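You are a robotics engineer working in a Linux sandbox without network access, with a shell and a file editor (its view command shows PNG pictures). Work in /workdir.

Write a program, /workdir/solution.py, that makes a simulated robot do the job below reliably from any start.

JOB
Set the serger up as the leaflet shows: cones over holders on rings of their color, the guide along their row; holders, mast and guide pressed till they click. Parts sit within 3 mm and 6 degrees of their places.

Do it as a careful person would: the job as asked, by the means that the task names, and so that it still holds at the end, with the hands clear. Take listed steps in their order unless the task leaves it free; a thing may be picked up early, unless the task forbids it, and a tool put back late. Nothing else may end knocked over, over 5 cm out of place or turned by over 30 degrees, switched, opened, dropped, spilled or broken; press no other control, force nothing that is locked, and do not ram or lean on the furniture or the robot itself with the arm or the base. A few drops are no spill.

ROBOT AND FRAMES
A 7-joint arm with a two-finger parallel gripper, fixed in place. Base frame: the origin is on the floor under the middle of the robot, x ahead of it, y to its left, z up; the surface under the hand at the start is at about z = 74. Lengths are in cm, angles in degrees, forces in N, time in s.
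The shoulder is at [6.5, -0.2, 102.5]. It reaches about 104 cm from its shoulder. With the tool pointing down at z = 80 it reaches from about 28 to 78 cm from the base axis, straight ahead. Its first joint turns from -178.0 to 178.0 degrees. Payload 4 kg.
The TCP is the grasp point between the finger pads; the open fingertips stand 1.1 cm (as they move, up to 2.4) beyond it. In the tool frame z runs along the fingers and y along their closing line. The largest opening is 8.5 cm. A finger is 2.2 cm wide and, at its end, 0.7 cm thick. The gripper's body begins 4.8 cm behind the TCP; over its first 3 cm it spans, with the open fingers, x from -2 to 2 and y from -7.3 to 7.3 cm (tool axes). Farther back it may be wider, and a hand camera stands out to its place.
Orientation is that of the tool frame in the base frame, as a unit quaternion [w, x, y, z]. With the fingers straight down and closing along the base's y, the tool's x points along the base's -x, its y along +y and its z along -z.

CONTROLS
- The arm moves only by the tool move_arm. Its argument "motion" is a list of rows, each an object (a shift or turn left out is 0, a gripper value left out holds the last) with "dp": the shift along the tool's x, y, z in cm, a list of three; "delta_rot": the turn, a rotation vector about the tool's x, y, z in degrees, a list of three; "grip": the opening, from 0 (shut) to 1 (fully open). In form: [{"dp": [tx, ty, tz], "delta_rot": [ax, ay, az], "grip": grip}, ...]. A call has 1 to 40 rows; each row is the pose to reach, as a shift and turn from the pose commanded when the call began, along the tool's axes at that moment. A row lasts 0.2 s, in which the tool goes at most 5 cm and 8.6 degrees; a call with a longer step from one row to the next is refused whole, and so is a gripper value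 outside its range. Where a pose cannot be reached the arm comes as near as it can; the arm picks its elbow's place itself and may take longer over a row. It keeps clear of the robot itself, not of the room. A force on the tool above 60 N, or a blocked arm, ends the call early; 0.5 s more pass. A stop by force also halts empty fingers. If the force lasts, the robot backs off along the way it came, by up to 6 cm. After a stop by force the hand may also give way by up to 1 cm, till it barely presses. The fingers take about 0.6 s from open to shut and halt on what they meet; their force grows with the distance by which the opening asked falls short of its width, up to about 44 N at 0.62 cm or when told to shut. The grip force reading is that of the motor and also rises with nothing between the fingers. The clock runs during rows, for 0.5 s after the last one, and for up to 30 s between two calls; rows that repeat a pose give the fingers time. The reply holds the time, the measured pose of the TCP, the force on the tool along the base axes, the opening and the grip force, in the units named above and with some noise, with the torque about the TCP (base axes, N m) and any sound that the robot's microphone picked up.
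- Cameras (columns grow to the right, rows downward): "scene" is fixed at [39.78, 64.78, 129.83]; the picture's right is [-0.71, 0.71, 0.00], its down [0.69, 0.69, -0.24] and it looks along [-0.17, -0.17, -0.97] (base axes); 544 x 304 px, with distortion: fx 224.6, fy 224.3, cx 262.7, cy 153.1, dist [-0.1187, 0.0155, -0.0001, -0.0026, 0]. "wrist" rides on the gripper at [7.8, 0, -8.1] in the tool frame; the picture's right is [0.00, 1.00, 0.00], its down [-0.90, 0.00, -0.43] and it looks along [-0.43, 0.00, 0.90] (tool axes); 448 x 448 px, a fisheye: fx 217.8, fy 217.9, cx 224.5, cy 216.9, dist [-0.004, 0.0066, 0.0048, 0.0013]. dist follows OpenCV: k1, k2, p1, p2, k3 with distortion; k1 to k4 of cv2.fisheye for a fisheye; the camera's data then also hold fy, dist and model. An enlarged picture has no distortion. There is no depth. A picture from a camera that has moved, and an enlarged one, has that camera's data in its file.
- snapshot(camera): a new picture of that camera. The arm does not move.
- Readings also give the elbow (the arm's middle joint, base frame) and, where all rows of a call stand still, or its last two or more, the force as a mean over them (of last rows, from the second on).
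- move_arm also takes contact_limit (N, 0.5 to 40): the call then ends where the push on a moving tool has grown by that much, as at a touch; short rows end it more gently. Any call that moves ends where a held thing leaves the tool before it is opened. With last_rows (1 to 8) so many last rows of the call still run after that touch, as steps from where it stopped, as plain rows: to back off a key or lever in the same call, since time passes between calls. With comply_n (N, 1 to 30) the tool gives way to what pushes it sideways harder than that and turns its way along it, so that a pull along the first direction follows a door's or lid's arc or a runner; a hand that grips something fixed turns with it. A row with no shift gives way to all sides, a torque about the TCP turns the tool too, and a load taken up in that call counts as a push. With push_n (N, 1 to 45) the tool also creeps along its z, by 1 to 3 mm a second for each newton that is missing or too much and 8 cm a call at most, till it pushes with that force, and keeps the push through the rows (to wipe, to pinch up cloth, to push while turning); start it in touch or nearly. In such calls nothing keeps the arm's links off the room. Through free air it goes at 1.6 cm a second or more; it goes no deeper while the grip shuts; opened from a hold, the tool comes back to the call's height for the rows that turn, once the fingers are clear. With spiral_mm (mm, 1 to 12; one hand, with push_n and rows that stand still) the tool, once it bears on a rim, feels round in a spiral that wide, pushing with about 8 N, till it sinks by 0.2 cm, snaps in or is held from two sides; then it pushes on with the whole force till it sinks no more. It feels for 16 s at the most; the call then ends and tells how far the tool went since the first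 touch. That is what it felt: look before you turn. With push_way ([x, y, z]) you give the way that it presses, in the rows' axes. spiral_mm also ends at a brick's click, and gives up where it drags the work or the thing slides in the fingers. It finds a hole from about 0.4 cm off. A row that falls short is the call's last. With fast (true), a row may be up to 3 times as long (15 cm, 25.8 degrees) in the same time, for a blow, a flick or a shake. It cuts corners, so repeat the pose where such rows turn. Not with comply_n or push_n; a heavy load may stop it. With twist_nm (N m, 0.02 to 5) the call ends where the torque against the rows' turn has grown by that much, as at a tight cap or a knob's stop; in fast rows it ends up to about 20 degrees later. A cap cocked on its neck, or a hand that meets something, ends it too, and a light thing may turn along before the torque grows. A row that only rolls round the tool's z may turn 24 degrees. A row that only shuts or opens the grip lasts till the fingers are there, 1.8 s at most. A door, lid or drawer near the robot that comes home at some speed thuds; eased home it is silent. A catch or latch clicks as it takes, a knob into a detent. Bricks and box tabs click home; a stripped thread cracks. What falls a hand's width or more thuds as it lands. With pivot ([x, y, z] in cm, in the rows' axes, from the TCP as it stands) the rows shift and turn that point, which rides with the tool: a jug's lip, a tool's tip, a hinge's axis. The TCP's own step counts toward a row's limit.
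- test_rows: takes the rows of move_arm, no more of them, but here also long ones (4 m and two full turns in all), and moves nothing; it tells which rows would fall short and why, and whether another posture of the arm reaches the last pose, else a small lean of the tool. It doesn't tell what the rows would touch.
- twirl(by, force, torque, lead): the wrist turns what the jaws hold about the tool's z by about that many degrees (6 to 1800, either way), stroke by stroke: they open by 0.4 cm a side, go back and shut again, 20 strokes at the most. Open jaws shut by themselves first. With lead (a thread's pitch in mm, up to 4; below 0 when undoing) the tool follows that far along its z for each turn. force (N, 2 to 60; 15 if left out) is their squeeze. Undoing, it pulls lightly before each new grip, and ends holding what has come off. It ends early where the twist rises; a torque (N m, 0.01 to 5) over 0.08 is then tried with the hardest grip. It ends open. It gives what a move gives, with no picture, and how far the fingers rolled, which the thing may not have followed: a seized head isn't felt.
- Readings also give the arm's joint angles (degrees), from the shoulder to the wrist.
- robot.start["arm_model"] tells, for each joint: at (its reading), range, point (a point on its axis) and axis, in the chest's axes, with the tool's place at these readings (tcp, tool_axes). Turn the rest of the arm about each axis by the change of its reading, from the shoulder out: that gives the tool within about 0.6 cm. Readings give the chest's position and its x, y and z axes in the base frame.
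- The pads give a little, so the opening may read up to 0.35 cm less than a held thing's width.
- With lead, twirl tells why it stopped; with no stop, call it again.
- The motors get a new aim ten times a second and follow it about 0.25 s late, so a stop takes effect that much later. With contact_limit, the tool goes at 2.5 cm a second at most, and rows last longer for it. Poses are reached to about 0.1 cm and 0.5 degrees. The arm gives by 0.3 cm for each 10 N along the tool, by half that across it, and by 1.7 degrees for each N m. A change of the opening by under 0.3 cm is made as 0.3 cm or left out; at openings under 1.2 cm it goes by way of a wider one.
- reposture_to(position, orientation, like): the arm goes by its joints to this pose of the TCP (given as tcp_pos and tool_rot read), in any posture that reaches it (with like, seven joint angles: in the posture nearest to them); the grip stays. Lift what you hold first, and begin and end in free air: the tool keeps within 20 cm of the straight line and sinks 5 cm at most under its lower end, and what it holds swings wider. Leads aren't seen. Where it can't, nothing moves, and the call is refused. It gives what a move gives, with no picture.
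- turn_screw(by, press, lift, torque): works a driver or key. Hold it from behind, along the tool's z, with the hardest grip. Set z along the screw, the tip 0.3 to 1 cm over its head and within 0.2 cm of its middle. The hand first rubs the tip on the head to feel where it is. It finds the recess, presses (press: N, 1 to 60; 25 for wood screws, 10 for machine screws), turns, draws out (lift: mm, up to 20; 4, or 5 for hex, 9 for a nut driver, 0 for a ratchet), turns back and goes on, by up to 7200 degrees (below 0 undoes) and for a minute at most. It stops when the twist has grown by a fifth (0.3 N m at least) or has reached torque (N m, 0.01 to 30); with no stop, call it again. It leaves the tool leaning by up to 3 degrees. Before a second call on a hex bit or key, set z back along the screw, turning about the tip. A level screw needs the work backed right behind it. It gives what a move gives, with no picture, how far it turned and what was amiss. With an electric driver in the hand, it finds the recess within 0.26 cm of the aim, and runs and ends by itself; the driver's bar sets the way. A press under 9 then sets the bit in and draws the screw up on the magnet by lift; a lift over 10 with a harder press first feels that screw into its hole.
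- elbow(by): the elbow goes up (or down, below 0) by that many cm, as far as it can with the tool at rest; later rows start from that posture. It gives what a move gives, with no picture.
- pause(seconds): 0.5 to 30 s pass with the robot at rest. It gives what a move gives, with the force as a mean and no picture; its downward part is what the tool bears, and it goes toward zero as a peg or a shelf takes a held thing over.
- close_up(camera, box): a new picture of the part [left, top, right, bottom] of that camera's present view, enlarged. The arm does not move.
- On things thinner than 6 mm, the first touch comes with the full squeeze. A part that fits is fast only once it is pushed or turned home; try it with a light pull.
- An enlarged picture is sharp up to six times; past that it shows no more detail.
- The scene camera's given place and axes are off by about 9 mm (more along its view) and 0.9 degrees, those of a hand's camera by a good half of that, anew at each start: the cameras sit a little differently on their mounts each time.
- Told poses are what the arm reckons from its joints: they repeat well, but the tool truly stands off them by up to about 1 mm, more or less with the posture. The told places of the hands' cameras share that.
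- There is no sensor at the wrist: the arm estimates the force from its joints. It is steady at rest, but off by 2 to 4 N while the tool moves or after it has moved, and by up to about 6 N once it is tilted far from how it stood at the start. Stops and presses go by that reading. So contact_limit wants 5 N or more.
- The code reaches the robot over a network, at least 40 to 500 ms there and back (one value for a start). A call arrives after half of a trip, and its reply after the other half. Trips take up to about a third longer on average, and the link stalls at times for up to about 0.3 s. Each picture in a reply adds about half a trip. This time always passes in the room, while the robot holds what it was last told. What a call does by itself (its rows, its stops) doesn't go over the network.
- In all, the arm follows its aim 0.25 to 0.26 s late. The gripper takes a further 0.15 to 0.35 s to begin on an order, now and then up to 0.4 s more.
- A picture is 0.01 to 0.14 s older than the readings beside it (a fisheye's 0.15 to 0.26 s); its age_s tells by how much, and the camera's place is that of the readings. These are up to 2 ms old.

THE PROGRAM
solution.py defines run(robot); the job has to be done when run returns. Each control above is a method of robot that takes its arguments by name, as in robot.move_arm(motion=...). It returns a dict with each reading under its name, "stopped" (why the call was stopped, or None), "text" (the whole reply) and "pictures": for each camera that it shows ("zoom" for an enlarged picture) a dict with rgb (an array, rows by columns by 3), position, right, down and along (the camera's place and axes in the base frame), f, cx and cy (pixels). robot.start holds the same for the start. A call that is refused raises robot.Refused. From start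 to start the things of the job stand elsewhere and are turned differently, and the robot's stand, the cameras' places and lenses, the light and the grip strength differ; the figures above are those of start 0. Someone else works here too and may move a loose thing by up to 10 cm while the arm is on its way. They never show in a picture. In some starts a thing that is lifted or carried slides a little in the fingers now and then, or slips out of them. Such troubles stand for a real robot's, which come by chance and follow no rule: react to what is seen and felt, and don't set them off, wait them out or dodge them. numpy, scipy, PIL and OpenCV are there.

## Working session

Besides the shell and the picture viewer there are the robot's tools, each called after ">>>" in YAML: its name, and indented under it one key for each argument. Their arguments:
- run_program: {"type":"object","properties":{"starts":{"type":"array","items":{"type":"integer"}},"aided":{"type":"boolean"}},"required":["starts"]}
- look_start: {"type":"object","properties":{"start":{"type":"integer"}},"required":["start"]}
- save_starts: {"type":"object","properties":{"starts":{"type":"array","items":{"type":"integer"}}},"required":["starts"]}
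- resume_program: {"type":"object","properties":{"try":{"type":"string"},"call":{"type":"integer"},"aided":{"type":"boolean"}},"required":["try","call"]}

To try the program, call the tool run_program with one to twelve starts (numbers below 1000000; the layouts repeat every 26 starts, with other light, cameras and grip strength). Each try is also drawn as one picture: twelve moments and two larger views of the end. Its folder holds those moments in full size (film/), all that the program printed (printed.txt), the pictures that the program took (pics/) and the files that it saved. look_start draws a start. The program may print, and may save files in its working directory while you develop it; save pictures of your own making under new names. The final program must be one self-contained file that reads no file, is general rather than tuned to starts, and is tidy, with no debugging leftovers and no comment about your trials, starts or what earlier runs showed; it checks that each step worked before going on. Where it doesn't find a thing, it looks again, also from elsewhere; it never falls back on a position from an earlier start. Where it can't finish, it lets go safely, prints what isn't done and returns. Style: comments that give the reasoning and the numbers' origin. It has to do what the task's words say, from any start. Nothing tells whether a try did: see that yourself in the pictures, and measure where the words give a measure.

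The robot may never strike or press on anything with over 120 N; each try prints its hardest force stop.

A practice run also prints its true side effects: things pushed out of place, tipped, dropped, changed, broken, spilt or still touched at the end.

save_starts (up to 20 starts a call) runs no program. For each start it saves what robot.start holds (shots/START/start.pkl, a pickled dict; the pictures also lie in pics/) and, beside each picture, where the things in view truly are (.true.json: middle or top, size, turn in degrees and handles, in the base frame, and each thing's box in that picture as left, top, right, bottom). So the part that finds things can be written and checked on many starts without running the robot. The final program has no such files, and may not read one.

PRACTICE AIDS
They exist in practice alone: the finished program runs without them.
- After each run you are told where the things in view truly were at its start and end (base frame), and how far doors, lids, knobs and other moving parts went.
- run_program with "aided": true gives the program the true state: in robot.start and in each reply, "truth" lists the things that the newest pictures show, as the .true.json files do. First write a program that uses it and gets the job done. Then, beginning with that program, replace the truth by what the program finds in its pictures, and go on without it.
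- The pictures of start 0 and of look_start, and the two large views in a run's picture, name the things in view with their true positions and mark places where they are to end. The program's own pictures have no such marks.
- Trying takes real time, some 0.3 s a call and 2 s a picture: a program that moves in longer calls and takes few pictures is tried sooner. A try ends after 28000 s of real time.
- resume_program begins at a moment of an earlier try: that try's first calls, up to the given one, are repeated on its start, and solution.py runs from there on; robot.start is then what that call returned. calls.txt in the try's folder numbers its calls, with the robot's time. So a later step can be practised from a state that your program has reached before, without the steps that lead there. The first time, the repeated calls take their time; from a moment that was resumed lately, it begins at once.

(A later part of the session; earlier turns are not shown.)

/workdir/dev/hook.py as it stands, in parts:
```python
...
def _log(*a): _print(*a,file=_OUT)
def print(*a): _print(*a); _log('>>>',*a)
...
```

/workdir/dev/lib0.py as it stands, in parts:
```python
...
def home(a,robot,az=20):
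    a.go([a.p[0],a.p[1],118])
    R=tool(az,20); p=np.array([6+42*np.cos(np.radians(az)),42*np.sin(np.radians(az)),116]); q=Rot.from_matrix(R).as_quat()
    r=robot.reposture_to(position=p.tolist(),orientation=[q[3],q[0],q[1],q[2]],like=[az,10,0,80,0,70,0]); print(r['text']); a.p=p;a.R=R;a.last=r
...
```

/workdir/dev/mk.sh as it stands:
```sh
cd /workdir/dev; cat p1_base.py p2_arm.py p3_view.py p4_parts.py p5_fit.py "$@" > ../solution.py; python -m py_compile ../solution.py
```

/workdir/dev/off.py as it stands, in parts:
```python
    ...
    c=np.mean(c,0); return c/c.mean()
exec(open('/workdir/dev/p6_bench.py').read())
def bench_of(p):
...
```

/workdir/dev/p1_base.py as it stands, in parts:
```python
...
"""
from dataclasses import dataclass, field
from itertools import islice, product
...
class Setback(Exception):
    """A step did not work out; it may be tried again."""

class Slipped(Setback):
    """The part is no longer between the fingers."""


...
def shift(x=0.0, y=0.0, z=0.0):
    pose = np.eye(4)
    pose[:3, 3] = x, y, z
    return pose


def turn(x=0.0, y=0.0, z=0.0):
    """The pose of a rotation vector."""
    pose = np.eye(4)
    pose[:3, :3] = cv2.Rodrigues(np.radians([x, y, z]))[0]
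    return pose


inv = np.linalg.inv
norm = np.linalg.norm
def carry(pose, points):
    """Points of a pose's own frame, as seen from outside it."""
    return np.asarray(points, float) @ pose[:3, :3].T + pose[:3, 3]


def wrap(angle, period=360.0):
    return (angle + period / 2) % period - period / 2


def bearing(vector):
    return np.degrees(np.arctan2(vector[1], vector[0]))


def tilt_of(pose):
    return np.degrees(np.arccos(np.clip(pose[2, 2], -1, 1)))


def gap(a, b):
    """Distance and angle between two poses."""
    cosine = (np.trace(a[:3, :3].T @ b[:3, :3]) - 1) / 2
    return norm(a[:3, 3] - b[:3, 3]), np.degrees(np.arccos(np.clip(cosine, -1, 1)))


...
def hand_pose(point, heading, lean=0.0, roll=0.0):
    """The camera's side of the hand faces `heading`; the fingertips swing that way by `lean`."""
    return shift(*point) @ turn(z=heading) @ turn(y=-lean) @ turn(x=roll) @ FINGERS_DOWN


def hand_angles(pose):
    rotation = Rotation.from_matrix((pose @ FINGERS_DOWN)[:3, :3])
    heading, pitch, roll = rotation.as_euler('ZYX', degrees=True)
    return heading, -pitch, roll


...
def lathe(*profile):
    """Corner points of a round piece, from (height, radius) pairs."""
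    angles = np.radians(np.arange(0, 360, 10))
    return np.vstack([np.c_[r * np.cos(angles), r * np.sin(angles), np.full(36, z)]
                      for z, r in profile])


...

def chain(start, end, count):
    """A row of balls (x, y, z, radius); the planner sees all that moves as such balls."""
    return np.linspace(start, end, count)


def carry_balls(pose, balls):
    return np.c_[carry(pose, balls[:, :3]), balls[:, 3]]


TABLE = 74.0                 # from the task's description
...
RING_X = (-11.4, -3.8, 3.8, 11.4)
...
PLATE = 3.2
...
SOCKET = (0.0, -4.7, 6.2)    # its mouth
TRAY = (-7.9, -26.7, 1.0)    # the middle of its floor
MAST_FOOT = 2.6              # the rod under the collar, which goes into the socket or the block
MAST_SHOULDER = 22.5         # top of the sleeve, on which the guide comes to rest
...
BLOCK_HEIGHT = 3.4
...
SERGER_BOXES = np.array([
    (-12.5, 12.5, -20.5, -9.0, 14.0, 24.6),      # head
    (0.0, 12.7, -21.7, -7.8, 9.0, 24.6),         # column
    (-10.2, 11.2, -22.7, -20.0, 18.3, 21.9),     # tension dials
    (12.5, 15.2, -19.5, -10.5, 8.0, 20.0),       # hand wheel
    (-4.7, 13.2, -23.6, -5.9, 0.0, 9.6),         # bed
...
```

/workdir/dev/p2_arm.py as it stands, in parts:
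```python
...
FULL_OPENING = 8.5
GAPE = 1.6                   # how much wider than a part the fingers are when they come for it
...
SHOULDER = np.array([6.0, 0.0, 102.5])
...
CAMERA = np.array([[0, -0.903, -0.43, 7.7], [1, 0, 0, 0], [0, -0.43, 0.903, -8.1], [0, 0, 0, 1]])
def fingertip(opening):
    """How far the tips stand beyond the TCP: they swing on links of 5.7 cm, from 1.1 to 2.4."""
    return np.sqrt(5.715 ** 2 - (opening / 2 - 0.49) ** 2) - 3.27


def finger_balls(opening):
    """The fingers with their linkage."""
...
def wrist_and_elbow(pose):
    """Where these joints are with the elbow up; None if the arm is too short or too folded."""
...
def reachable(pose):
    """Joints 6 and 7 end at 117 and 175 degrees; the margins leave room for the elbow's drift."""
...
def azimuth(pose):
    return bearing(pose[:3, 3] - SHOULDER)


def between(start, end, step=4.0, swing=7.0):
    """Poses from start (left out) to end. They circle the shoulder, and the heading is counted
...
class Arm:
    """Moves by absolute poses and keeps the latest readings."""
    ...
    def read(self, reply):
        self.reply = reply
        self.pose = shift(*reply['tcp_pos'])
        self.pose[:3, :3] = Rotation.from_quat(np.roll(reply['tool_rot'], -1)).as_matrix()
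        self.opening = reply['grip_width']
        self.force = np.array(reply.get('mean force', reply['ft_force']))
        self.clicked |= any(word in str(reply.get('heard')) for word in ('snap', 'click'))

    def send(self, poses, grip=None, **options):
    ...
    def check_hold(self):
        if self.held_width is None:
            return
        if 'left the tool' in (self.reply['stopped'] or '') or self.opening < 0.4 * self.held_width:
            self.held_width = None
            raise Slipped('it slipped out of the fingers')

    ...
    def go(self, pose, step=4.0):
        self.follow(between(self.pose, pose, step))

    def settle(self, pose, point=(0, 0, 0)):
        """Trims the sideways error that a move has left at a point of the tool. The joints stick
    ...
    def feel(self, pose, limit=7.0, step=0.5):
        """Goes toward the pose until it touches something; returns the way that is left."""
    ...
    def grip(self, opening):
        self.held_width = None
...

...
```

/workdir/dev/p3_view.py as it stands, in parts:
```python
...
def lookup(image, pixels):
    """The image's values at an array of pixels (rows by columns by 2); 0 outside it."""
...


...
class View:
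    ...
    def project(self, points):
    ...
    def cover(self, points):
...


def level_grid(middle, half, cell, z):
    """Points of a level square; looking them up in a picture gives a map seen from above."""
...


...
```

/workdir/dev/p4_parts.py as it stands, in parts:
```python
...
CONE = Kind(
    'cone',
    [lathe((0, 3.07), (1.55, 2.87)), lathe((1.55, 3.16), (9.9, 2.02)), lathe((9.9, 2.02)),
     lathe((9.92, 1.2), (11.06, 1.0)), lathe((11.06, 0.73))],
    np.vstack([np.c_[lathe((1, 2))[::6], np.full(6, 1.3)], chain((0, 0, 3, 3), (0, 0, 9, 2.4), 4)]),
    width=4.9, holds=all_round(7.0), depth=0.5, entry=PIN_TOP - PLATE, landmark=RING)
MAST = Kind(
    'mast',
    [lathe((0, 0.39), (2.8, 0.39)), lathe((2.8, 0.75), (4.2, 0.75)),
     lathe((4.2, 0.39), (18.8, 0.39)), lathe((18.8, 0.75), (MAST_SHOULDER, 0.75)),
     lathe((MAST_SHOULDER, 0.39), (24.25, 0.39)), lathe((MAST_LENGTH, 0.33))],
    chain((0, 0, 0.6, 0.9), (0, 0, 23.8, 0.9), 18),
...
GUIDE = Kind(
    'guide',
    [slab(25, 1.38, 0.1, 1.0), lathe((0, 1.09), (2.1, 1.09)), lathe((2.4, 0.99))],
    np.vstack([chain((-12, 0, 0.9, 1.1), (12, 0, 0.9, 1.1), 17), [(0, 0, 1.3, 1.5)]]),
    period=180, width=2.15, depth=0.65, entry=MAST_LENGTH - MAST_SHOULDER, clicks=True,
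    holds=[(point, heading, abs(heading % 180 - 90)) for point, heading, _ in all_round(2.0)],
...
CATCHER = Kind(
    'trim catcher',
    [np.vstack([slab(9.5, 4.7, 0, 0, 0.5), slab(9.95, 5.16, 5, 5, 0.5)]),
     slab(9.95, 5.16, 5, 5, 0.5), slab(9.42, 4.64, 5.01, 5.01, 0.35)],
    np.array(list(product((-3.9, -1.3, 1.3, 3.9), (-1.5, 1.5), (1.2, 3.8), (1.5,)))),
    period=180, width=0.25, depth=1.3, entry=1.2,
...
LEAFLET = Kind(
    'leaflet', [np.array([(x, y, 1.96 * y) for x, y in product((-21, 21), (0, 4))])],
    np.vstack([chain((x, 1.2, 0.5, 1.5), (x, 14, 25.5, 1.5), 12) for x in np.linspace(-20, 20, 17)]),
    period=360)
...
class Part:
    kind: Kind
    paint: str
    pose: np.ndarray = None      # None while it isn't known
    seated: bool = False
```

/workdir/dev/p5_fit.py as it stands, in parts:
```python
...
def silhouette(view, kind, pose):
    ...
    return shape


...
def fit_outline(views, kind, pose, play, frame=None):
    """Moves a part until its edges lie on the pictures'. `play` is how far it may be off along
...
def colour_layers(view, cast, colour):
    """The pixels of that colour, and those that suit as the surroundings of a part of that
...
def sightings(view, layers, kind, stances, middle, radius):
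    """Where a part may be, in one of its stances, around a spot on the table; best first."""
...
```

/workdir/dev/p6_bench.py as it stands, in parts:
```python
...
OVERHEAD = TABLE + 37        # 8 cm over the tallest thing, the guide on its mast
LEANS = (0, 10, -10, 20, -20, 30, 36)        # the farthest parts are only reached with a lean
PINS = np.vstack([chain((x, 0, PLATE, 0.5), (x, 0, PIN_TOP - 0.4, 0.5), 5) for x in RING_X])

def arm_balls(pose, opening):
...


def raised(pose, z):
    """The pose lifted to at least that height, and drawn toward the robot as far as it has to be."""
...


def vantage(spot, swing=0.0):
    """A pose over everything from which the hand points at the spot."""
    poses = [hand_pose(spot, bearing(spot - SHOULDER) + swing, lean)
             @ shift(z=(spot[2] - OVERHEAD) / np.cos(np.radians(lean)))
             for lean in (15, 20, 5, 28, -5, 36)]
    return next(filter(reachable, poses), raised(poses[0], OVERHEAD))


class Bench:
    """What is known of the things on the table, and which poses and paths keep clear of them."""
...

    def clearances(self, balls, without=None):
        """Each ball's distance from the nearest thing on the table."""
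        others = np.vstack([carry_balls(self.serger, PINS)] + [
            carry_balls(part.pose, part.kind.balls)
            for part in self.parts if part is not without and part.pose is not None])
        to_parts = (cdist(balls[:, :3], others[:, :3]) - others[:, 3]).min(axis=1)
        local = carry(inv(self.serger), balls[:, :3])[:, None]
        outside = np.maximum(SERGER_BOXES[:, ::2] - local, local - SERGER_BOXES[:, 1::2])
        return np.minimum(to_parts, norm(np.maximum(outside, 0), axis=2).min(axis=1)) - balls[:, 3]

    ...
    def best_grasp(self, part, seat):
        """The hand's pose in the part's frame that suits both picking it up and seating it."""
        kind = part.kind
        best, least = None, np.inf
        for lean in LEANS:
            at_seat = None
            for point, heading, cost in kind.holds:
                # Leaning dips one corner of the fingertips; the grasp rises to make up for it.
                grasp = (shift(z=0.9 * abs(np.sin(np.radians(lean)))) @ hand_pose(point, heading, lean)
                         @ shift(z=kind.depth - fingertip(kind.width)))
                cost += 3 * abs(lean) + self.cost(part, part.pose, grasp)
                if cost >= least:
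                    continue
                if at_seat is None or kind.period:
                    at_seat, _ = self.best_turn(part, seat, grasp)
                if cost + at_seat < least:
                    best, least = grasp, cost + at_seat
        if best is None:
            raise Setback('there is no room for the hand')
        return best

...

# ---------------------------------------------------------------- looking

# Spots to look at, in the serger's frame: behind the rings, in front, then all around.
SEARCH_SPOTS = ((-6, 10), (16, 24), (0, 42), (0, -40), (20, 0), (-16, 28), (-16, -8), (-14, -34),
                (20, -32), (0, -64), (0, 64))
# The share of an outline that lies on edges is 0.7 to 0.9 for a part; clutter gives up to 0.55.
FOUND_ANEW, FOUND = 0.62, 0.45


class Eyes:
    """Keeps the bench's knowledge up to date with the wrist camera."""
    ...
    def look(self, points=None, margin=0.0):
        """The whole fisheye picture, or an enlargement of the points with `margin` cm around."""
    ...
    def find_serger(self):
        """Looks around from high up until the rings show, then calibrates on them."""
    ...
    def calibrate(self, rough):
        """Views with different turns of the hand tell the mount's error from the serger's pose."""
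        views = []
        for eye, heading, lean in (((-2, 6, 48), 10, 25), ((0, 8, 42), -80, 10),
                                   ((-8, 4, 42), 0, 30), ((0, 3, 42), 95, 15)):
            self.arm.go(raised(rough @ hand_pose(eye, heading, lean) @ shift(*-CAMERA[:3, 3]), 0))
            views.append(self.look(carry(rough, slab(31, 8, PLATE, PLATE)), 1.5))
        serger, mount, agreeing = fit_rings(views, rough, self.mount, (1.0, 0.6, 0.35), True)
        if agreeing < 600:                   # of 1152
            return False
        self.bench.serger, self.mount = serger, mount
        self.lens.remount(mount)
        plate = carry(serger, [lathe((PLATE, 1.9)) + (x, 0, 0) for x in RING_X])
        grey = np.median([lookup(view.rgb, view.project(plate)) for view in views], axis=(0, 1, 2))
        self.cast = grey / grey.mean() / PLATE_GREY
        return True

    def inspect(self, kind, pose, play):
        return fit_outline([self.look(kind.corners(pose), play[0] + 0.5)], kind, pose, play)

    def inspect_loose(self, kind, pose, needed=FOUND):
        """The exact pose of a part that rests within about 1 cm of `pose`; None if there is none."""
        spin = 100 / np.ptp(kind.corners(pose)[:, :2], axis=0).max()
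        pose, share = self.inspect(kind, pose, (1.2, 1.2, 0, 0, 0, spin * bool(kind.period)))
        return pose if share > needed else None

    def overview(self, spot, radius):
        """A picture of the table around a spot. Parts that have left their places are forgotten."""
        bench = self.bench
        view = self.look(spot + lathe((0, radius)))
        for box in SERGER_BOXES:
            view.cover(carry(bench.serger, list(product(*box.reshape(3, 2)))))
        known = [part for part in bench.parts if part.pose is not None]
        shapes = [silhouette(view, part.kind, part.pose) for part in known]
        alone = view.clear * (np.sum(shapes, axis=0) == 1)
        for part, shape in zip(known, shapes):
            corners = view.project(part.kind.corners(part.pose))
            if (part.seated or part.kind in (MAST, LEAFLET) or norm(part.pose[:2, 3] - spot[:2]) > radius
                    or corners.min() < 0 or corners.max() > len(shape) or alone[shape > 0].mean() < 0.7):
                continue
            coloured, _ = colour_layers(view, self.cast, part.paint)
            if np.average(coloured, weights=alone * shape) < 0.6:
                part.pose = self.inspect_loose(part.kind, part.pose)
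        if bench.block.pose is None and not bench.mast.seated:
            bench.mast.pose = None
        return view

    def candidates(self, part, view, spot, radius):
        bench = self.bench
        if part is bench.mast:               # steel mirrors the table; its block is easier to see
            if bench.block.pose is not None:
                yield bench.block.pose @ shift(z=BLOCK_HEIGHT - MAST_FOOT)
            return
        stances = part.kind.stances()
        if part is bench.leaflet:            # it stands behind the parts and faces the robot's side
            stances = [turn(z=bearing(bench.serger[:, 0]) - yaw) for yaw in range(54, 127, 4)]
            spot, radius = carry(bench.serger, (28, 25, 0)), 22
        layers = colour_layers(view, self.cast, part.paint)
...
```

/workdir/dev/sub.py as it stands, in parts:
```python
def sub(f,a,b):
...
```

```bash
cd /workdir/dev; grep -A1 "pic 7 " ../runs/021_start16/log.txt | cut -c1-150; python - <<'EOF'
from sub import sub
sub('p1_base.py',"""from dataclasses import""","""from contextlib import suppress
from dataclasses import""")
sub('p4_parts.py',"""    seated: bool = False""","""    seat: np.ndarray = None
    seated: bool = False
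    home: np.ndarray = None      # where it was first found
    last_seen: np.ndarray = None
    tried: list = field(default_factory=list)        # the hand's poses in earlier attempts

    def __str__(self):
        return f'{self.paint} {self.kind.name}' if self.kind is CONE else self.kind.name

    def update(self, pose):
        \"\"\"Notes its new pose; with None, that it has left the old one.\"\"\"
        self.pose = pose
        if pose is not None:
            self.last_seen = np.r_[self.kind.corners(pose).mean(axis=0)[:2], TABLE]
            self.home = pose if self.home is None else self.home""")
open('p5_fit.py','a').write('''

def tumbled_sightings(views, masks, kind, cells):
    """Poses of any tilt in which the whole part lies on its colour in several views; best first.
    `cells` are points of the free space in which it may be."""
    def support(points):
        return np.mean([lookup(mask, view.project(points)) for view, mask in zip(views, masks)], axis=0)

    random = np.random.default_rng(0)
    pieces = kind.pieces[1:4:2] if kind is MAST else kind.pieces     # only sleeve and collar are black
    corners = np.vstack([0.88 * piece + 0.12 * piece.mean(axis=0) for piece in pieces])
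    points = random.choice(corners[:144], 48)
    cells = cells[support(cells.reshape(-1, 1, 3)).ravel() > 0.7]
    for _ in range(3):
        if len(cells) < 5:
            return
        # Things mostly come to rest upright or on a side; the rounds below free the tilt.
        angles = random.uniform(0, 360, (20000, 3)) // (1, 90, 90) * (1, 90, 90)
        turns = Rotation.from_euler('ZXZ', angles, degrees=True)
        middle = points.mean(axis=0)
        places = random.choice(cells, len(turns)) - turns.apply(random.choice(points, len(turns)) - middle)
        for step in np.geomspace(1.0, 0.1, 10):
            cloud = np.einsum('nij,mj->nmi', turns.as_matrix(), points - middle) + places[:, None]
            scores = np.mean(support(cloud) * (cloud[..., 2] > TABLE), axis=1)
            elite = np.argsort(-scores)[:60].repeat(40)
            pose = shift(*places[elite[0]]) @ turn(*turns[elite[0]].as_rotvec(degrees=True)) @ shift(*-middle)
            noise = random.normal(0, 0.5 * step, (2, len(elite), 3))
            places = places[elite] + noise[0]
            turns = Rotation.from_rotvec(noise[1] / norm(points.std(axis=0))) * turns[elite]
        if scores.max() > 0.55:
            yield pose
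        cells = cells[cdist(cells, carry(pose, points)).min(axis=1) > 3]
''')
s=open('p6_bench.py').read()
a=s.index("    def clearances"); b=s.index("# ---------------------------------------------------------------- looking")
s=s[:a]+'''    def set_serger(self, serger):
        self.serger = serger
        for holder, cone, x in zip(self.holders, self.cones, RING_X):
            holder.seat = cone.seat = serger @ shift(x, 0, PLATE)
        self.mast.seat = serger @ shift(*SOCKET) @ shift(z=-MAST_FOOT)
        self.guide.seat = self.mast.seat @ shift(z=MAST_SHOULDER)
        self.catcher.seat = serger @ shift(*TRAY)

    def clearances(self, balls, without=None):
        """Each ball's distance from the nearest thing on the table, or from the robot's base."""
        others = np.vstack([ROBOT_BASE, carry_balls(self.serger, PINS)] + [
            carry_balls(part.pose, part.kind.balls)
            for part in self.parts if part is not without and part.pose is not None])
        to_parts = (cdist(balls[:, :3], others[:, :3]) - others[:, 3]).min(axis=1)
        local = carry(inv(self.serger), balls[:, :3])[:, None]
        outside = np.maximum(SERGER_BOXES[:, ::2] - local, local - SERGER_BOXES[:, 1::2])
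        return np.minimum(to_parts, norm(np.maximum(outside, 0), axis=2).min(axis=1)) - balls[:, 3]

    def cost(self, part, place, grasp, slack=0.0):
        """How awkward it is to come straight down on the part at that place, with that grasp.
        The balls are a few millimetres too large; `slack` is how far they may overlap."""
        pose = place @ grasp
        if pose[2, 2] > -0.45 or not (reachable(pose) and reachable(shift(z=9) @ pose)):
            return np.inf
        balls = arm_balls(pose, part.kind.width + GAPE)
        if min(balls[:, 2] - balls[:, 3]) < TABLE:
            return np.inf
        room = np.min([self.clearances(balls + (0, 0, z, 0), part) for z in range(0, 27, 3)], axis=0)
        if room.min() < -slack:
            return np.inf
        sight = chain((*(pose @ CAMERA)[:3, 3], 0.5), (*place[:3, 3], 0.5), 20)[:14]
        return (10 * np.sum(np.maximum(2 - room, 0) ** 3)
                + 300 * (self.clearances(sight, part).min() < 0)
                + abs(wrap(hand_angles(pose)[0] - azimuth(pose))) / 10)

    def best_turn(self, part, place, grasp, slack=0.0):
        """Of the turns that look the same, the one in which the part is easiest to put there."""
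        places = [place @ turn(z=spin) for spin in range(0, 360, part.kind.period or 15)]
        return min(((self.cost(part, turned, grasp, slack), turned) for turned in places),
                   key=itemgetter(0))

    def best_grasp(self, part, start, goal):
        """The least cost of taking the part from start to goal, and the hand's pose in its frame."""
        kind = part.kind
        fingers = finger_balls(kind.width)
        least, best = np.inf, None
        for lean in LEANS + STEEP_LEANS * int(tilt_of(start) > 20):
            at_goal = None
            for point, heading, cost in kind.holds:
                # Leaning dips one corner of the fingertips; the grasp rises to make up for it.
                grasp = (shift(z=0.9 * abs(np.sin(np.radians(lean)))) @ hand_pose(point, heading, lean)
                         @ shift(z=kind.depth - fingertip(kind.width)))
                balls = carry_balls(start @ grasp, fingers)
                pose = shift(z=max(0, TABLE + 0.3 - min(balls[:, 2] - balls[:, 3]))) @ start @ grasp
                grasp = inv(start) @ pose
                cost += 3 * abs(lean) + 100 * sum(gap(pose, other)[1] < 25 for other in part.tried)
                cost += self.cost(part, start, grasp, slack=0.3)
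                if cost >= least:
                    continue
                if at_goal is None or kind.period:
                    at_goal, _ = self.best_turn(part, goal, grasp)
                if cost + at_goal < least:
                    least, best = cost + at_goal, grasp
        return least, best

    def rests(self, part):
        """Where the part can be set down, nearest first: spots that parts have left are on the table."""
        if part is self.mast:
            return [part.home if self.block.pose is None else self.block.pose @ MAST_IN_BLOCK]
        spots = sorted((other.home[:2, 3] for other in self.parts[3:] if other.home is not None),
                       key=lambda spot: norm(spot - part.last_seen[:2]))
        rests = [shift(*spot, TABLE) @ turn(z=yaw)
                 for spot in spots for yaw in range(0, part.kind.period or 1, 45)]
        return [rest for rest in rests
                if self.clearances(carry_balls(rest, part.kind.balls), part).min() > 1.5][:8]

    def plan(self, part):
        """The grasp, and where to take the part with it: to its seat or, if that is awkward,
        to a rest from which it can be gripped better."""
        least, grasp = self.best_grasp(part, part.pose, part.seat)
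        goal = part.seat
        for rest in self.rests(part) if least > 150 else []:
            first, other = self.best_grasp(part, part.pose, rest)
            if first < least - 100:
                cost = first + self.best_grasp(part, rest, part.seat)[0]
                if cost < least - 50:
                    least, grasp, goal = cost, other, rest
        if grasp is None:
            raise Setback('there is no room for the hand')
        return grasp, goal

    def route(self, start, goal, opening, part=None, hold=None, lowest=0.0):
        """Up, across and down, no higher than it takes to clear everything by 2.5 cm;
        where no height gives that much, the one with the most room."""
        def room(pose):
            if wrist_and_elbow(pose) is None:
                return -np.inf
            balls = arm_balls(pose, opening)
            if part is not None:
                balls = np.vstack([balls, carry_balls(pose @ hold, part.kind.balls)])
            return self.clearances(balls, part).min()

        best, needed = None, 0.8
        for z in np.arange(max(lowest, min(start[2, 3], goal[2, 3])), TABLE + 58, 3):
            up = raised(start, z)
            corners = [up] + [raised(pose, 0) for pose in between(up, raised(goal, z), 8.0, 14.0)]
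            across = [pose for pair in zip(corners, corners[1:]) for pose in between(*pair)]
            rise, fall = between(start, up), between(corners[-1], goal)
            spare = min(room(pose) for pair in zip(corners, corners[1:]) for pose in between(*pair, 2, 4))
            if (spare > needed and all(map(reachable, corners))
                    and min(map(room, rise + fall)) > min(0, room(rise[0]), room(goal)) - 0.5):
                best, needed = rise + across + fall, spare + 0.3
                if spare > 2.5:
                    break
        if best is None:
            raise Setback('there is no free way')
        return best


'''+s[b:]
a=s.index("    def inspect(self")
s=s[:a]+'''    def inspect(self, kind, pose, play):
        return fit_outline([self.look(kind.corners(pose), play[0] + 0.5)], kind, pose, play)

    def inspect_loose(self, kind, pose, needed=FOUND):
        """The exact pose of a part that rests near `pose`; None if there is none."""
        size = np.ptp(kind.corners(pose)[:, :2], axis=0).max()
        reach, spin = max(1.2, size / 12), 100 / size * bool(kind.period or tilt_of(pose) > 20)
        pose, share = self.inspect(kind, pose, (reach, reach, 0, 0, 0, spin))
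        return pose if share > needed else None

    def hover(self, spot):
        arm = self.arm
        arm.follow(self.bench.route(arm.pose, vantage(spot), arm.opening, lowest=OVERHEAD))
        if arm.opening < FULL_OPENING - 0.5:
            arm.grip(FULL_OPENING)           # open fingers hide the least

    def overview(self, spot, radius):
        """A picture of the table around a spot. Parts that have left their places are forgotten."""
        bench = self.bench
        view = self.look(spot + lathe((0, radius)))
        for box in SERGER_BOXES:
            view.cover(carry(bench.serger, box_corners(box)))
        known = [part for part in bench.parts if part.pose is not None]
        shapes = [silhouette(view, part.kind, part.pose) for part in known]
        alone = view.clear * (np.sum(shapes, axis=0) == 1)
        for part, shape in zip(known, shapes):
            corners = view.project(part.kind.corners(part.pose))
            if (part.seated or part.kind in (MAST, LEAFLET) or norm((part.last_seen - spot)[:2]) > radius
                    or corners.min() < 0 or corners.max() > len(shape) or alone[shape > 0].mean() < 0.7):
                continue
            coloured, _ = colour_layers(view, self.cast, part.paint)
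            if np.average(coloured, weights=alone * shape) < 0.6:
                part.update(self.inspect_loose(part.kind, part.pose))
        if bench.block.pose is None and not bench.mast.seated:
            bench.mast.update(None)
        return view

    def candidates(self, part, view, spot):
        bench, stances, radius = self.bench, part.kind.stances(), SCAN_RADIUS
        if part is bench.mast:               # steel mirrors the table, but it can only stand in a hole
            holes = [] if bench.block.pose is None else [bench.block.pose @ MAST_IN_BLOCK, part.seat]
            return [hole for hole in holes if norm(hole[:3, 3] - spot) < radius]
        if part is bench.leaflet:            # it stands behind the parts and faces the robot's side
            stances = [turn(z=bearing(bench.serger[:, 0]) - yaw) for yaw in range(54, 127, 4)]
            spot, radius = carry(bench.serger, (28, 25, 0)), 22
        layers = colour_layers(view, self.cast, part.paint)
        return islice(sightings(view, layers, part.kind, stances, spot, radius), 3)

    def scan(self, spot):
        """Looks down on a spot and finds the missing parts that stand on the table around it."""
        self.hover(spot)
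        view = self.overview(spot, SCAN_RADIUS)
        for part in sorted(self.bench.parts, key=lambda part: part.pose is None):
            if part.pose is None:
                poses = (self.inspect_loose(part.kind, pose, found_anew(part.kind))
                         for pose in self.candidates(part, view, spot))
                part.update(next((pose for pose in poses if pose is not None), None))
            if part.pose is not None:
                view.clear *= 1 - silhouette(view, part.kind, part.pose)

    def scan_for_tumbled(self, spot):
        """Looks at a spot from four sides, for parts that have fallen over or onto something."""
        bench, views = self.bench, []
        for offset in lathe((0, 15))[::9]:
            self.hover(spot + offset)
            views.append(self.look(spot + lathe((0, 20))))
            for box in SERGER_BOXES[SERGER_BOXES[:, 5] > PLATE]:
                views[-1].cover(carry(bench.serger, box_corners(box)))
        layers = [level_grid(spot, 22, 0.8, TABLE + z).reshape(-1, 3) for z in np.arange(0.7, 16, 1.2)]
        for part in [part for part in bench.parts[2:] if part.pose is None]:
            known = [other for other in bench.parts if other.pose is not None]
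            masks = []
            for view in views:               # where something else is in the picture, colour says less
                alone = view.clear * ~np.any([silhouette(view, p.kind, p.pose) for p in known], axis=0)
                coloured, _ = colour_layers(view, self.cast, part.paint)
                masks.append(np.where(alone, coloured, 0.3 + 0.4 * coloured))
            cells = [layer[bench.clearances(np.c_[layer, np.zeros(len(layer))]) > 0.3] for layer in layers]
            for pose in tumbled_sightings(views, masks, part.kind, cells):
                pose, share = fit_any_side(views, part.kind, pose)
                if share > 0.9 * found_anew(part.kind):
                    part.update(pose)
                    break

    def search(self, wanted=None):
        """Scans one spot after the other, nearest to the wanted part first, until all are found."""
        bench = self.bench
        spots = [carry(bench.serger, (x, y, 0)) for x, y in SEARCH_SPOTS]
        if wanted is None:
            needed, scans = bench.parts, [(self.scan, spot) for spot in spots]
        else:
            needed = [wanted] + [part for part in bench.parts[2:] if part.home is not None]
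            near = [part.last_seen for part in needed[1:] if part is wanted or part.pose is None]
            spots.sort(key=lambda spot: min((norm(spot - other) for other in near), default=0))
            scans = [pair for group in (near, spots)
                     for pair in product((self.scan, self.scan_for_tumbled), group)]
        for scan, spot in scans:
            with suppress(Setback):
                scan(spot)
            if all(part.pose is not None for part in needed):
                break
'''
s=s.replace("        self.bench.serger, self.mount = serger, mount\n","        self.bench.set_serger(serger)\n        self.mount = mount\n")
s=s.replace('''PINS = np''','''STEEP_LEANS = (45, -45, 60, -60)             # for setting up a part that lies on its side
ROBOT_BASE = chain((*SHOULDER[:2], 70, 9), (*SHOULDER[:2], 110, 9), 8)
MAST_IN_BLOCK = shift(z=BLOCK_HEIGHT - MAST_FOOT)
PINS = np''')
s=s.replace("def vantage(spot, swing=0.0):","def vantage(spot):").replace("bearing(spot - SHOULDER) + swing, lean","bearing(spot - SHOULDER), lean")
s=s.replace("((-6, 10), (16, 24), (0, 42)","((16, 24), (-6, 10), (0, 42)")
s=s.replace('''# The share of an outline that lies on edges is 0.7 to 0.9 for a part; clutter gives up to 0.55.
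FOUND_ANEW, FOUND = 0.62, 0.45
''','''SCAN_RADIUS = 27
# The share of an outline that lies on edges is 0.7 to 0.9 for a part (the mast, which mirrors
# the table, gives 0.2 less), up to 0.3 on the bare table and up to 0.6 in clutter.
FOUND = 0.45


def found_anew(kind):
    return FOUND if kind is MAST else 0.65
''')
open('p6_bench.py','w').write(s)
sub('p5_fit.py',"    cells = cells[support(cells.reshape(-1, 1, 3)).ravel() > 0.7]\n","    cells = np.vstack([layer[support(layer[None])[0] > 0.7] for layer in cells if len(layer)])\n")
sub('p5_fit.py',"`cells` are points of the free space in which it may be.","`cells` are layers of points that fill the free space in which it may be.")
open('p5_fit.py','a').write('''

def fit_any_side(views, kind, pose):
    """Colour doesn't tell a box's open side from the others, or a holder's two ends; edges do."""
    corners = kind.corners(np.eye(4))
    middle = shift(*(corners.min(axis=0) + corners.max(axis=0)) / 2)
    frame = shift(*(pose @ middle)[:3, 3])
    fits = [fit_outline(views, kind, pose @ middle @ turn(x=roll) @ inv(middle), (1, 1, 1, 15, 15, 15), frame)
            for roll in range(0, 360, 90)]
    return fit_outline(views, kind, max(fits, key=itemgetter(1))[0], (0.4, 0.4, 0.6, 6, 6, 6), frame)
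''')
sub('p1_base.py','''def chain(''','''def box_corners(box):
    return list(product(*box.reshape(3, 2)))


def chain(''')
EOF
cat > p7_job.py <<'EOF'


# ---------------------------------------------------------------- the job

SETBACKS = 8                 # as many are put up with in each step of the leaflet
# Where a part is tried on its pin or socket, whose chamfers take up about a millimetre.
PROBES = np.vstack([np.zeros((2, 3)), lathe((0, 0.15))[::6], lathe((0, 0.3))[::3]])


class Job:
    def __init__(self, robot):
        self.robot = robot
        self.arm, self.bench = Arm(robot), Bench()
        self.eyes = Eyes(robot, self.arm, self.bench)
        self.hold = None                     # the held part's pose in the tool's frame

    def pick(self, part, grasp):
        arm, bench, eyes, kind = self.arm, self.bench, self.eyes, part.kind
        part.tried.append(part.pose @ grasp)
        # At this height the fingertips are still 1.5 cm over the part.
        hover = kind.corners(part.pose)[:, 2].max() + 4 - (part.pose @ grasp)[2, 3]
        arm.grip(kind.width + GAPE)
        arm.follow(bench.route(arm.pose, raised(shift(z=hover + 5) @ part.pose @ grasp, 0), arm.opening))
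        # Someone may have moved things meanwhile, so each step down begins with a new look.
        for height in (hover, 0):
            known = [other for other in bench.parts if other.pose is not None]
            eyes.overview(part.last_seen, 18)
            if part.pose is not None:
                part.update(eyes.inspect_loose(kind, part.pose))
            if any(other.pose is None for other in known):
                raise Setback('things are no longer where they were')
            if arm.feel(shift(z=height) @ part.pose @ grasp) > 0.4:
                part.update(None)
                raise Setback('the hand met something on its way down')
        arm.settle(part.pose @ grasp)
        arm.grip(0)
        if not 0.4 * kind.width < arm.opening < kind.width + 0.6:
            part.update(None)
            raise Setback('the fingers did not close on it')
        self.hold, arm.held_width = inv(arm.pose) @ part.pose, arm.opening
        arm.go(shift(z=6) @ arm.pose, step=1.5)      # enough to draw a cone off a holder's pin
        self.measure_hold(kind)

    def measure_hold(self, kind):
        """Finds the part in the fingers. A narrow fit is the most exact; wider ones show a slide."""
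        pose, pads = self.arm.pose @ self.hold, self.arm.pose @ shift(z=1)
        views = [self.eyes.look(kind.corners(pose), 1.0)]
        if kind in (MAST, GUIDE):            # long parts: enlarge the end that has to fit
            views.append(self.eyes.look(carry(pose, lathe((0, 1.5), (3, 1.5))), 0.5))
        spin, sway = bool(kind.period), kind in (MAST, CATCHER)
        best, most = pose, 0.0
        for play in ((0.25, 0.25, 0.1, sway, sway, 2 * spin), (1.0, 0.25, 1.2, 2, 8, 4 * spin),
                     (2.0, 0.25, 2.5, 5, 30, 6 * spin)):
            fitted, share = fit_outline(views, kind, pose, play, pads)
            if share > most + 0.06:
                best, most = fitted, share
        if most < 0.35:
            raise Setback('it cannot be made out in the fingers')
        self.hold = inv(self.arm.pose) @ best
        return best

    def measure_seat(self, kind, seat, pose):
        """Seen from where the part's pose was just measured, so that the camera's errors cancel."""
        view = self.eyes.look(kind.landmark.corners(seat), 1.0)
        view.clear *= 1 - silhouette(view, kind, pose)
        seen, share = fit_outline([view], kind.landmark, seat, (0.5, 0.5, 0, 0, 0, 0))
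        return seen if share > FOUND else seat

    def carry_over(self, part, place):
        """Takes the part to just over a place; returns the place in the turn that suits the hand."""
        arm, bench, kind = self.arm, self.bench, part.kind
        cost, place = bench.best_turn(part, place, inv(self.hold), slack=0.5)
        if cost == np.inf:
            raise Setback('there is no room for the hand at its place')
        over = shift(z=kind.entry + 3.5) @ place @ inv(self.hold)
        hanging = TABLE + 2 + norm(self.hold[:3, 3])         # a lying part swings down as it is set up
        arm.follow(bench.route(arm.pose, over, arm.opening, part, self.hold, hanging))
        self.measure_hold(kind)
        return place

    def push(self, force, rows=8, **options):
        down = -self.arm.pose[2, :3]
        self.arm.send([self.arm.pose] * rows, push_n=force, push_way=down.tolist(), **options)

    def enter(self, kind, seat):
        """Lowers the part a little past the top of its pin or socket, feeling around if it catches."""
        arm = self.arm
        for x, y, _ in PROBES if kind is MAST else PROBES[1::4]:
            goal = shift(x, y, kind.entry + 0.6) @ seat @ inv(self.hold)
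            arm.go(goal, step=1.0)
            arm.settle(goal, self.hold[:3, 3])
            # The spiral is no use on the mast: its foot sticks while the hand circles.
            if arm.feel(shift(z=-1.5) @ arm.pose, step=0.2) > 0.4 and kind is not MAST:
                self.push(8, spiral_mm=5)
            offset = (inv(seat) @ self.measure_hold(kind))[:3, 3]
            if offset[2] < kind.entry - 0.5 and norm(offset[:2]) < 0.8:
                return
            arm.go(shift(z=kind.entry + 0.6 - offset[2]) @ arm.pose, step=1.0)
        raise Setback('it does not go into its place')

    def lower(self, place):
        """Down until the part bears on something; 0.25 cm past its place give about 7 N."""
        height = (self.arm.pose @ self.hold)[2, 3] - place[2, 3]
        self.arm.feel(shift(z=-height - 0.25) @ self.arm.pose, step=0.3)

    def press(self):
        """Presses ever harder, up to the 45 N that a push fit may take (task), until it clicks."""
        for force in (18, 30, 40, 45):
            if not self.arm.clicked:
                self.push(force)
        if not self.arm.clicked:             # the reading may be 6 N high; 0.25 cm more add 8 N
            self.arm.send([shift(z=-0.25) @ self.arm.pose] * 4)
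        self.push(2, rows=6)                 # takes the strain off the arm

    def let_go(self):
        self.arm.grip(self.arm.opening + 1.3)
        self.hold = None
        self.arm.go(raised(shift(z=9) @ self.arm.pose, 0), step=2.0)

    def seat(self, part):
        kind = part.kind
        seat = self.carry_over(part, part.seat)
        seat = self.measure_seat(kind, seat, self.arm.pose @ self.hold)
        self.arm.clicked = False
        self.enter(kind, seat)
        self.lower(seat)
        if kind.clicks:
            self.press()
        part.update(self.measure_hold(kind))
        self.let_go()
        self.check(part, seat)

    def check(self, part, seat):
        """The part has to stay within 3 mm and 6 degrees with the hand off it. One that has
        clicked is held in place, so there the limit only has to catch a gross miss."""
        kind = part.kind
        pose, share = self.eyes.inspect(kind, part.pose, (0.6, 0.6, 1.0, 2, 2, 6 * bool(kind.period)))
        part.update(pose if share > FOUND else None)
        if part.pose is None:
            raise Setback('it is not where it was put')
        if kind.clicks and not self.arm.clicked:
            raise Setback('it has not clicked')
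        miss = inv(seat if kind.clicks else self.measure_seat(kind, seat, pose)) @ pose
        angle = max(tilt_of(miss), abs(bearing(miss[:, 0])) * bool(kind.period))
        if norm(miss[:2, 3]) > (0.7 if kind.clicks else 0.3) or abs(miss[2, 3]) > 0.6 or angle > 5:
            raise Setback('it does not sit true')
        part.seated = True

    def set_down(self, part, rest):
        rest = self.carry_over(part, rest)
        if part.kind is MAST:
            self.enter(MAST, rest)
        else:
            self.arm.go(shift(z=1.5) @ rest @ inv(self.hold), step=1.5)
        self.lower(rest)
        part.update(rest)
        self.let_go()

    def free_the_hand(self, part):
        """After a setback: sets down what is still held, and backs away."""
        for rest in self.bench.rests(part) if self.arm.held_width else []:
            with suppress(Setback, self.robot.Refused):
                return self.set_down(part, rest)
            if not self.arm.held_width:
                break
        with suppress(Setback, self.robot.Refused):
            if self.arm.held_width:          # no rest was reached: down onto whatever is below
                self.arm.feel(shift(z=TABLE - self.arm.pose[2, 3]) @ self.arm.pose)
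        if self.hold is not None:
            part.update(self.arm.pose @ self.hold)
            part.update(None)
        with suppress(Setback, self.robot.Refused):
            self.let_go()

    def attempt(self, part):
        self.eyes.search(part)
        if part.pose is None:
            raise Lost(f'the {part} is nowhere to be seen')
        grasp, goal = self.bench.plan(part)
        self.pick(part, grasp)
        if goal is part.seat:
            self.seat(part)
        else:
            self.set_down(part, goal)

    def install(self, parts):
        """One step of the leaflet. A part that gives trouble waits until the others have had
        their turn, since they may be what is in its way."""
        queue = list(parts)
        for _ in range(len(parts) + SETBACKS):
            part = queue.pop(0)
            try:
                self.attempt(part)
            except (Setback, self.robot.Refused) as setback:
                print(f'{part}: {setback}')
                self.free_the_hand(part)
            if not part.seated:
                queue.append(part)
            if not queue:
                return
        raise Lost(f'the {queue[0]} could not be seated')

    def work(self):
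        bench = self.bench
        self.eyes.find_serger()
        self.eyes.search()
        # The row is filled from its far end, so the hand never has to reach over a seated cone.
        for parts in (bench.holders[::-1], bench.cones[::-1], [bench.mast], [bench.guide], [bench.catcher]):
            self.install(parts)
        self.eyes.hover(bench.catcher.home[:3, 3])


def run(robot):
    job = Job(robot)
    try:
        job.work()
    except (Lost, Setback, robot.Refused) as reason:
        print(f'Stopped: {reason}.')
    missing = [str(part) for part in job.bench.parts if part.kind.holds and not part.seated]
    print('Not in place: ' + ', '.join(missing) if missing else 'The serger is set up.')
EOF
python - <<'EOF'
from sub import sub
sub('p1_base.py','''class Slipped(Setback):
    """The part is no longer between the fingers."""''','''class Lost(Exception):
    """There is no point in trying again."""''')
sub('p2_arm.py',"raise Slipped(","raise Setback(")
EOF
cat >> hook.py <<'EOF'
_chk=Job.check
def _c(s,part,seat):
    import sys
    def tr(fr,ev,arg):
        if fr.f_code is not _chk.__code__: return None
        if ev in('return','exception') and 'miss' in fr.f_locals: _log('     miss',part.kind.name,fr.f_locals['miss'][:3,3],'%.1f'%fr.f_locals.get('angle',-1))
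        return tr
    sys.settrace(tr)
    try: _chk(s,part,seat)
    finally: sys.settrace(None)
Job.check=_c
EOF
cat > drop.py <<'EOF'
# development only: lets chosen parts go in mid-carry, once each
_rs=np.random.default_rng(); _done=set(); _co=Job.carry_over
def _carry(s,part,place):
    if part.kind.name in DROP and part not in _done and sum(q.kind is part.kind for q in _done)<DROP[part.kind.name]:
        _done.add(part); f=s.arm.follow
        def follow(poses):
            del s.arm.follow
            n=min(_rs.integers(3,max(4,len(poses)-1)),20)
            s.arm.send(poses[:n]); s.arm.send([s.arm.pose]*4,grip=s.arm.opening+1.5); s.arm.held_width=None
            raise Setback('DROPPED')
        s.arm.follow=follow
    return _co(s,part,place)
Job.carry_over=_carry
EOF
echo "DROP={'cone':4}" > cfg.py; sh mk.sh p6_bench.py p7_job.py hook.py cfg.py drop.py
```

```text
  #16 pic 7 search>scan>inspect_loose>inspect>look
     fit mast 0.65 at [18.68 24.93  0.8 ] tilt 0.0 moved [0.89 0.47 0.  ] [0. 0. 0.] truth off [0.88 0.49 0.  ] tilt 0
```

>>> run_program:
  starts: [12,15,19,20,21,22]
  aided: true

```text
start 12: the program ran to its end; ended at 1234 s after 860 calls; force stops 0; side effects: sg cone blue was dropped, not set down; sg cone red was dropped, not set down; sg cone green was dropped, not set down; picture: runs/022_start12/film.png
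truly, at the start (base frame, cm): serger cone middle [51.8, 43.1, 79.6], turned -104.0 degrees; serger cone middle [39.9, 61.1, 79.6], turned 62.0 degrees; serger cone middle [57.0, 66.8, 79.6], turned -71.0 degrees; serger cone middle [63.8, 34.9, 79.6], turned -174.0 degrees; cone holder middle [39.9, 47.9, 76.0], turned 151.0 degrees; cone holder middle [49.7, 35.1, 76.0], turned -89.0 degrees; cone holder middle [43.5, 27.1, 76.0], turned -158.0 degrees; cone holder middle [77.3, 19.8, 76.0], turned 24.0 degrees; thread mast middle [59.4, 55.2, 87.0], turned -116.0 degrees; thread guide middle [52.8, -20.3, 75.2], turned 148.0 degrees
truly, at the end (base frame, cm): serger cone middle [57.7, 41.5, 76.5], turned -57.0 degrees; serger cone middle [50.0, 36.0, 76.5], turned 23.0 degrees; serger cone middle [73.4, 33.5, 76.5], turned 7.0 degrees; serger cone middle [67.7, 21.0, 82.8], turned -131.0 degrees; trim catcher middle [67.4, -6.0, 76.5], turned -11.0 degrees; cone holder middle [60.1, 21.0, 79.2], turned 137.0 degrees; cone holder middle [52.5, 21.0, 79.2], turned -89.0 degrees; cone holder middle [44.9, 21.0, 79.2], turned 41.0 degrees; thread mast middle [59.4, 55.2, 87.0], turned -116.0 degrees; thread guide middle [52.8, -20.3, 75.2], turned 148.0 degrees
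blue cone: DROPPED
green cone: things are no longer where they were
red cone: DROPPED
yellow cone: DROPPED
green cone: DROPPED
Stopped: the red cone is nowhere to be seen.
Not in place: mast, yellow cone, red cone, green cone, trim catcher, guide

start 15: the program ran to its end; ended at 1246 s after 763 calls; force stops 0; side effects: none; picture: runs/022_start15/film.png
truly, at the start (base frame, cm): serger cone middle [46.4, 37.5, 79.6], turned -87.0 degrees; serger cone middle [38.2, 41.5, 79.6], turned -86.0 degrees; serger cone middle [36.3, 28.3, 79.6], turned -79.0 degrees; serger cone middle [51.6, 52.1, 79.6], turned 39.0 degrees; trim catcher middle [65.9, -27.7, 76.5], turned 73.0 degrees; cone holder middle [70.7, 24.5, 76.0], turned 100.0 degrees; cone holder middle [47.7, 64.1, 76.0], turned 36.0 degrees; cone holder middle [70.7, 15.4, 76.0], turned -123.0 degrees; cone holder middle [47.0, 26.7, 76.0], turned -20.0 degrees; thread mast middle [59.7, 41.3, 87.0], turned -81.0 degrees; thread guide middle [68.3, -11.5, 75.2], turned -169.0 degrees; mast block middle [59.7, 41.3, 75.7], turned -81.0 degrees
truly, at the end (base frame, cm): serger cone middle [46.4, 37.5, 79.6], turned -87.0 degrees; serger cone middle [34.8, 23.8, 76.5], turned -40.0 degrees; serger cone middle [49.3, 30.3, 76.5], turned 12.0 degrees; serger cone middle [57.7, 28.7, 79.6], turned 45.0 degrees; trim catcher middle [65.9, -27.7, 76.5], turned 73.0 degrees; cone holder middle [39.9, 16.0, 79.2], turned 98.0 degrees; cone holder middle [55.1, 16.0, 79.2], turned -38.0 degrees; cone holder middle [47.5, 16.0, 79.2], turned -94.0 degrees; cone holder middle [62.7, 16.0, 79.2], turned -23.0 degrees; thread mast middle [59.7, 41.3, 87.0], turned -81.0 degrees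; thread guide middle [68.3, -11.5, 75.2], turned -169.0 degrees
blue cone: DROPPED
green cone: DROPPED
red cone: DROPPED
yellow cone: the arm stopped short (out of reach)
blue cone: the arm stopped short (out of reach)
green cone: there is no room for the hand
Stopped: the red cone is nowhere to be seen.
Not in place: mast, yellow cone, red cone, green cone, blue cone, trim catcher, guide

start 19: the program ran to its end; ended at 1542 s after 801 calls; force stops 0; side effects: none; picture: runs/022_start19/film.png
truly, at the start (base frame, cm): serger cone middle [74.6, -14.3, 79.6], turned -88.0 degrees; serger cone middle [49.7, -3.0, 79.6], turned -118.0 degrees; serger cone middle [62.7, 2.5, 79.6], turned -99.0 degrees; serger cone middle [74.1, 11.2, 79.6], turned -16.0 degrees; trim catcher middle [20.2, -50.0, 76.5], turned 172.0 degrees; cone holder middle [62.2, 15.2, 76.0], turned 41.0 degrees; cone holder middle [55.3, 9.9, 76.0], turned -74.0 degrees; cone holder middle [72.5, -1.0, 76.0], turned -119.0 degrees; cone holder middle [62.3, -11.4, 76.0], turned 79.0 degrees; thread mast middle [82.8, -6.2, 87.0], turned -123.0 degrees; thread guide middle [45.8, -47.4, 75.2], turned -46.0 degrees
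truly, at the end (base frame, cm): serger cone middle [76.4, -36.5, 76.5], turned -72.0 degrees; serger cone middle [52.0, -15.3, 82.8], turned -4.0 degrees; serger cone middle [57.4, -20.5, 82.8], turned -79.0 degrees; serger cone middle [62.8, -25.9, 82.8], turned -74.0 degrees; trim catcher middle [20.2, -50.0, 76.5], turned 172.0 degrees; cone holder middle [46.6, -9.8, 79.2], turned -140.0 degrees; thread mast middle [82.8, -6.2, 87.0], turned -123.0 degrees; thread guide middle [45.8, -47.4, 75.2], turned -46.0 degrees
blue cone: DROPPED
green cone: DROPPED
red cone: DROPPED
yellow cone: things are no longer where they were
yellow cone: DROPPED
yellow cone: there is no room for the hand
yellow cone: there is no room for the hand
yellow cone: there is no room for the hand
yellow cone: there is no room for the hand
Stopped: the yellow cone could not be seated.
Not in place: mast, yellow cone, trim catcher, guide

start 20: the program ran to its end; ended at 1859 s after 920 calls; force stops 0; side effects: sg cone blue was dropped, not set down; sg cone yellow was dropped, not set down; sg cone red was dropped, not set down; picture: runs/022_start20/film.png
truly, at the start (base frame, cm): serger cone middle [23.2, 65.0, 79.6], turned -15.0 degrees; serger cone middle [21.9, 47.1, 79.6], turned -39.0 degrees; serger cone middle [40.2, 42.2, 79.6], turned -154.0 degrees; serger cone middle [12.9, 51.6, 79.6], turned 39.0 degrees; trim catcher middle [68.5, -7.5, 76.5], turned -111.0 degrees; cone holder middle [38.2, 14.3, 76.0], turned -32.0 degrees; cone holder middle [31.5, 35.6, 76.0], turned -57.0 degrees; cone holder middle [25.0, 28.8, 76.0], turned 15.0 degrees; cone holder middle [45.9, 52.7, 76.0], turned -155.0 degrees; thread mast middle [35.8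, 56.8, 87.0], turned -27.0 degrees; thread guide middle [72.6, 14.7, 75.2], turned 67.0 degrees
truly, at the end (base frame, cm): serger cone middle [38.2, 25.4, 82.8], turned -89.0 degrees; serger cone middle [43.5, 30.8, 82.8], turned -43.0 degrees; serger cone middle [48.9, 36.1, 82.8], turned -128.0 degrees; serger cone middle [40.3, 49.0, 76.5], turned 87.0 degrees; trim catcher middle [68.5, -7.5, 76.5], turned -111.0 degrees; thread mast middle [35.8, 56.9, 87.0], turned -27.0 degrees; thread guide middle [72.6, 14.7, 75.2], turned 67.0 degrees
blue cone: things are no longer where they were
green cone: DROPPED
red cone: DROPPED
yellow cone: DROPPED
blue cone: DROPPED
Stopped: the blue cone is nowhere to be seen.
Not in place: mast, blue cone, trim catcher, guide

start 21: the program ran to its end; ended at 1746 s after 892 calls; force stops 0; side effects: none; picture: runs/022_start21/film.png
truly, at the start (base frame, cm): serger cone middle [63.6, -17.9, 79.6], turned -150.0 degrees; serger cone middle [54.4, 4.7, 79.6], turned 9.0 degrees; serger cone middle [41.2, -14.4, 79.6], turned 44.0 degrees; serger cone middle [72.4, -12.1, 79.6], turned -76.0 degrees; trim catcher middle [6.4, -66.1, 76.5], turned 109.0 degrees; cone holder middle [56.8, -45.1, 76.0], turned 151.0 degrees; cone holder middle [27.5, -20.4, 76.0], turned -121.0 degrees; cone holder middle [42.6, -24.7, 76.0], turned -150.0 degrees; cone holder middle [57.3, -28.0, 76.0], turned -135.0 degrees; thread mast middle [69.2, -27.4, 87.0], turned -127.0 degrees; thread guide middle [12.1, -55.9, 75.2], turned 140.0 degrees; mast block middle [69.2, -27.4, 75.7], turned -127.0 degrees
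truly, at the end (base frame, cm): serger cone middle [62.0, -16.1, 76.5], turned 116.0 degrees; serger cone middle [53.7, -1.9, 79.6], turned 0.0 degrees; serger cone middle [52.9, -25.5, 76.5], turned 141.0 degrees; serger cone middle [48.6, -40.2, 82.8], turned -103.0 degrees; trim catcher middle [6.4, -66.1, 76.5], turned 109.0 degrees; cone holder middle [37.8, -29.3, 79.2], turned -158.0 degrees; cone holder middle [43.2, -34.7, 79.2], turned 158.0 degrees; cone holder middle [32.5, -24.0, 79.2], turned -135.0 degrees; thread mast middle [69.2, -27.4, 87.0], turned -127.0 degrees; thread guide middle [12.1, -55.9, 75.2], turned 140.0 degrees
blue cone: DROPPED
green cone: DROPPED
red cone: DROPPED
yellow cone: DROPPED
Stopped: the green cone is nowhere to be seen.
Not in place: mast, yellow cone, red cone, green cone, trim catcher, guide

start 22: the program ran to its end; ended at 1177 s after 811 calls; force stops 0; side effects: none; picture: runs/022_start22/film.png
truly, at the start (base frame, cm): serger cone middle [49.5, 35.1, 79.6], turned -158.0 degrees; serger cone middle [48.3, 62.9, 79.6], turned 152.0 degrees; serger cone middle [70.0, 29.6, 79.6], turned -44.0 degrees; serger cone middle [37.1, 30.6, 79.6], turned -151.0 degrees; trim catcher middle [69.2, -24.9, 76.5], turned 30.0 degrees; cone holder middle [58.9, 43.0, 76.0], turned -140.0 degrees; cone holder middle [46.7, 47.1, 76.0], turned -71.0 degrees; cone holder middle [58.5, 27.1, 76.0], turned -79.0 degrees; cone holder middle [70.9, 39.8, 76.0], turned 22.0 degrees; thread mast middle [64.3, 53.9, 87.0], turned -85.0 degrees; thread guide middle [60.8, -12.5, 75.2], turned -3.0 degrees
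truly, at the end (base frame, cm): serger cone middle [49.6, 35.5, 79.6], turned -156.0 degrees; serger cone middle [53.3, 48.1, 79.6], turned 133.0 degrees; serger cone middle [66.5, 34.8, 76.5], turned 17.0 degrees; serger cone middle [67.5, 21.1, 82.8], turned -111.0 degrees; trim catcher middle [69.2, -24.9, 76.5], turned 30.0 degrees; cone holder middle [52.5, 21.0, 79.2], turned -172.0 degrees; cone holder middle [60.1, 21.0, 79.2], turned -68.0 degrees; cone holder middle [44.9, 21.0, 79.2], turned 19.0 degrees; thread mast middle [64.3, 53.9, 87.0], turned -85.0 degrees; thread guide middle [60.8, -12.5, 75.2], turned -3.0 degrees
holder: things are no longer where they were
blue cone: DROPPED
green cone: DROPPED
red cone: DROPPED
yellow cone: the arm stopped short (out of reach)
Stopped: the green cone is nowhere to be seen.
Not in place: mast, yellow cone, red cone, green cone, trim catcher, guide
```

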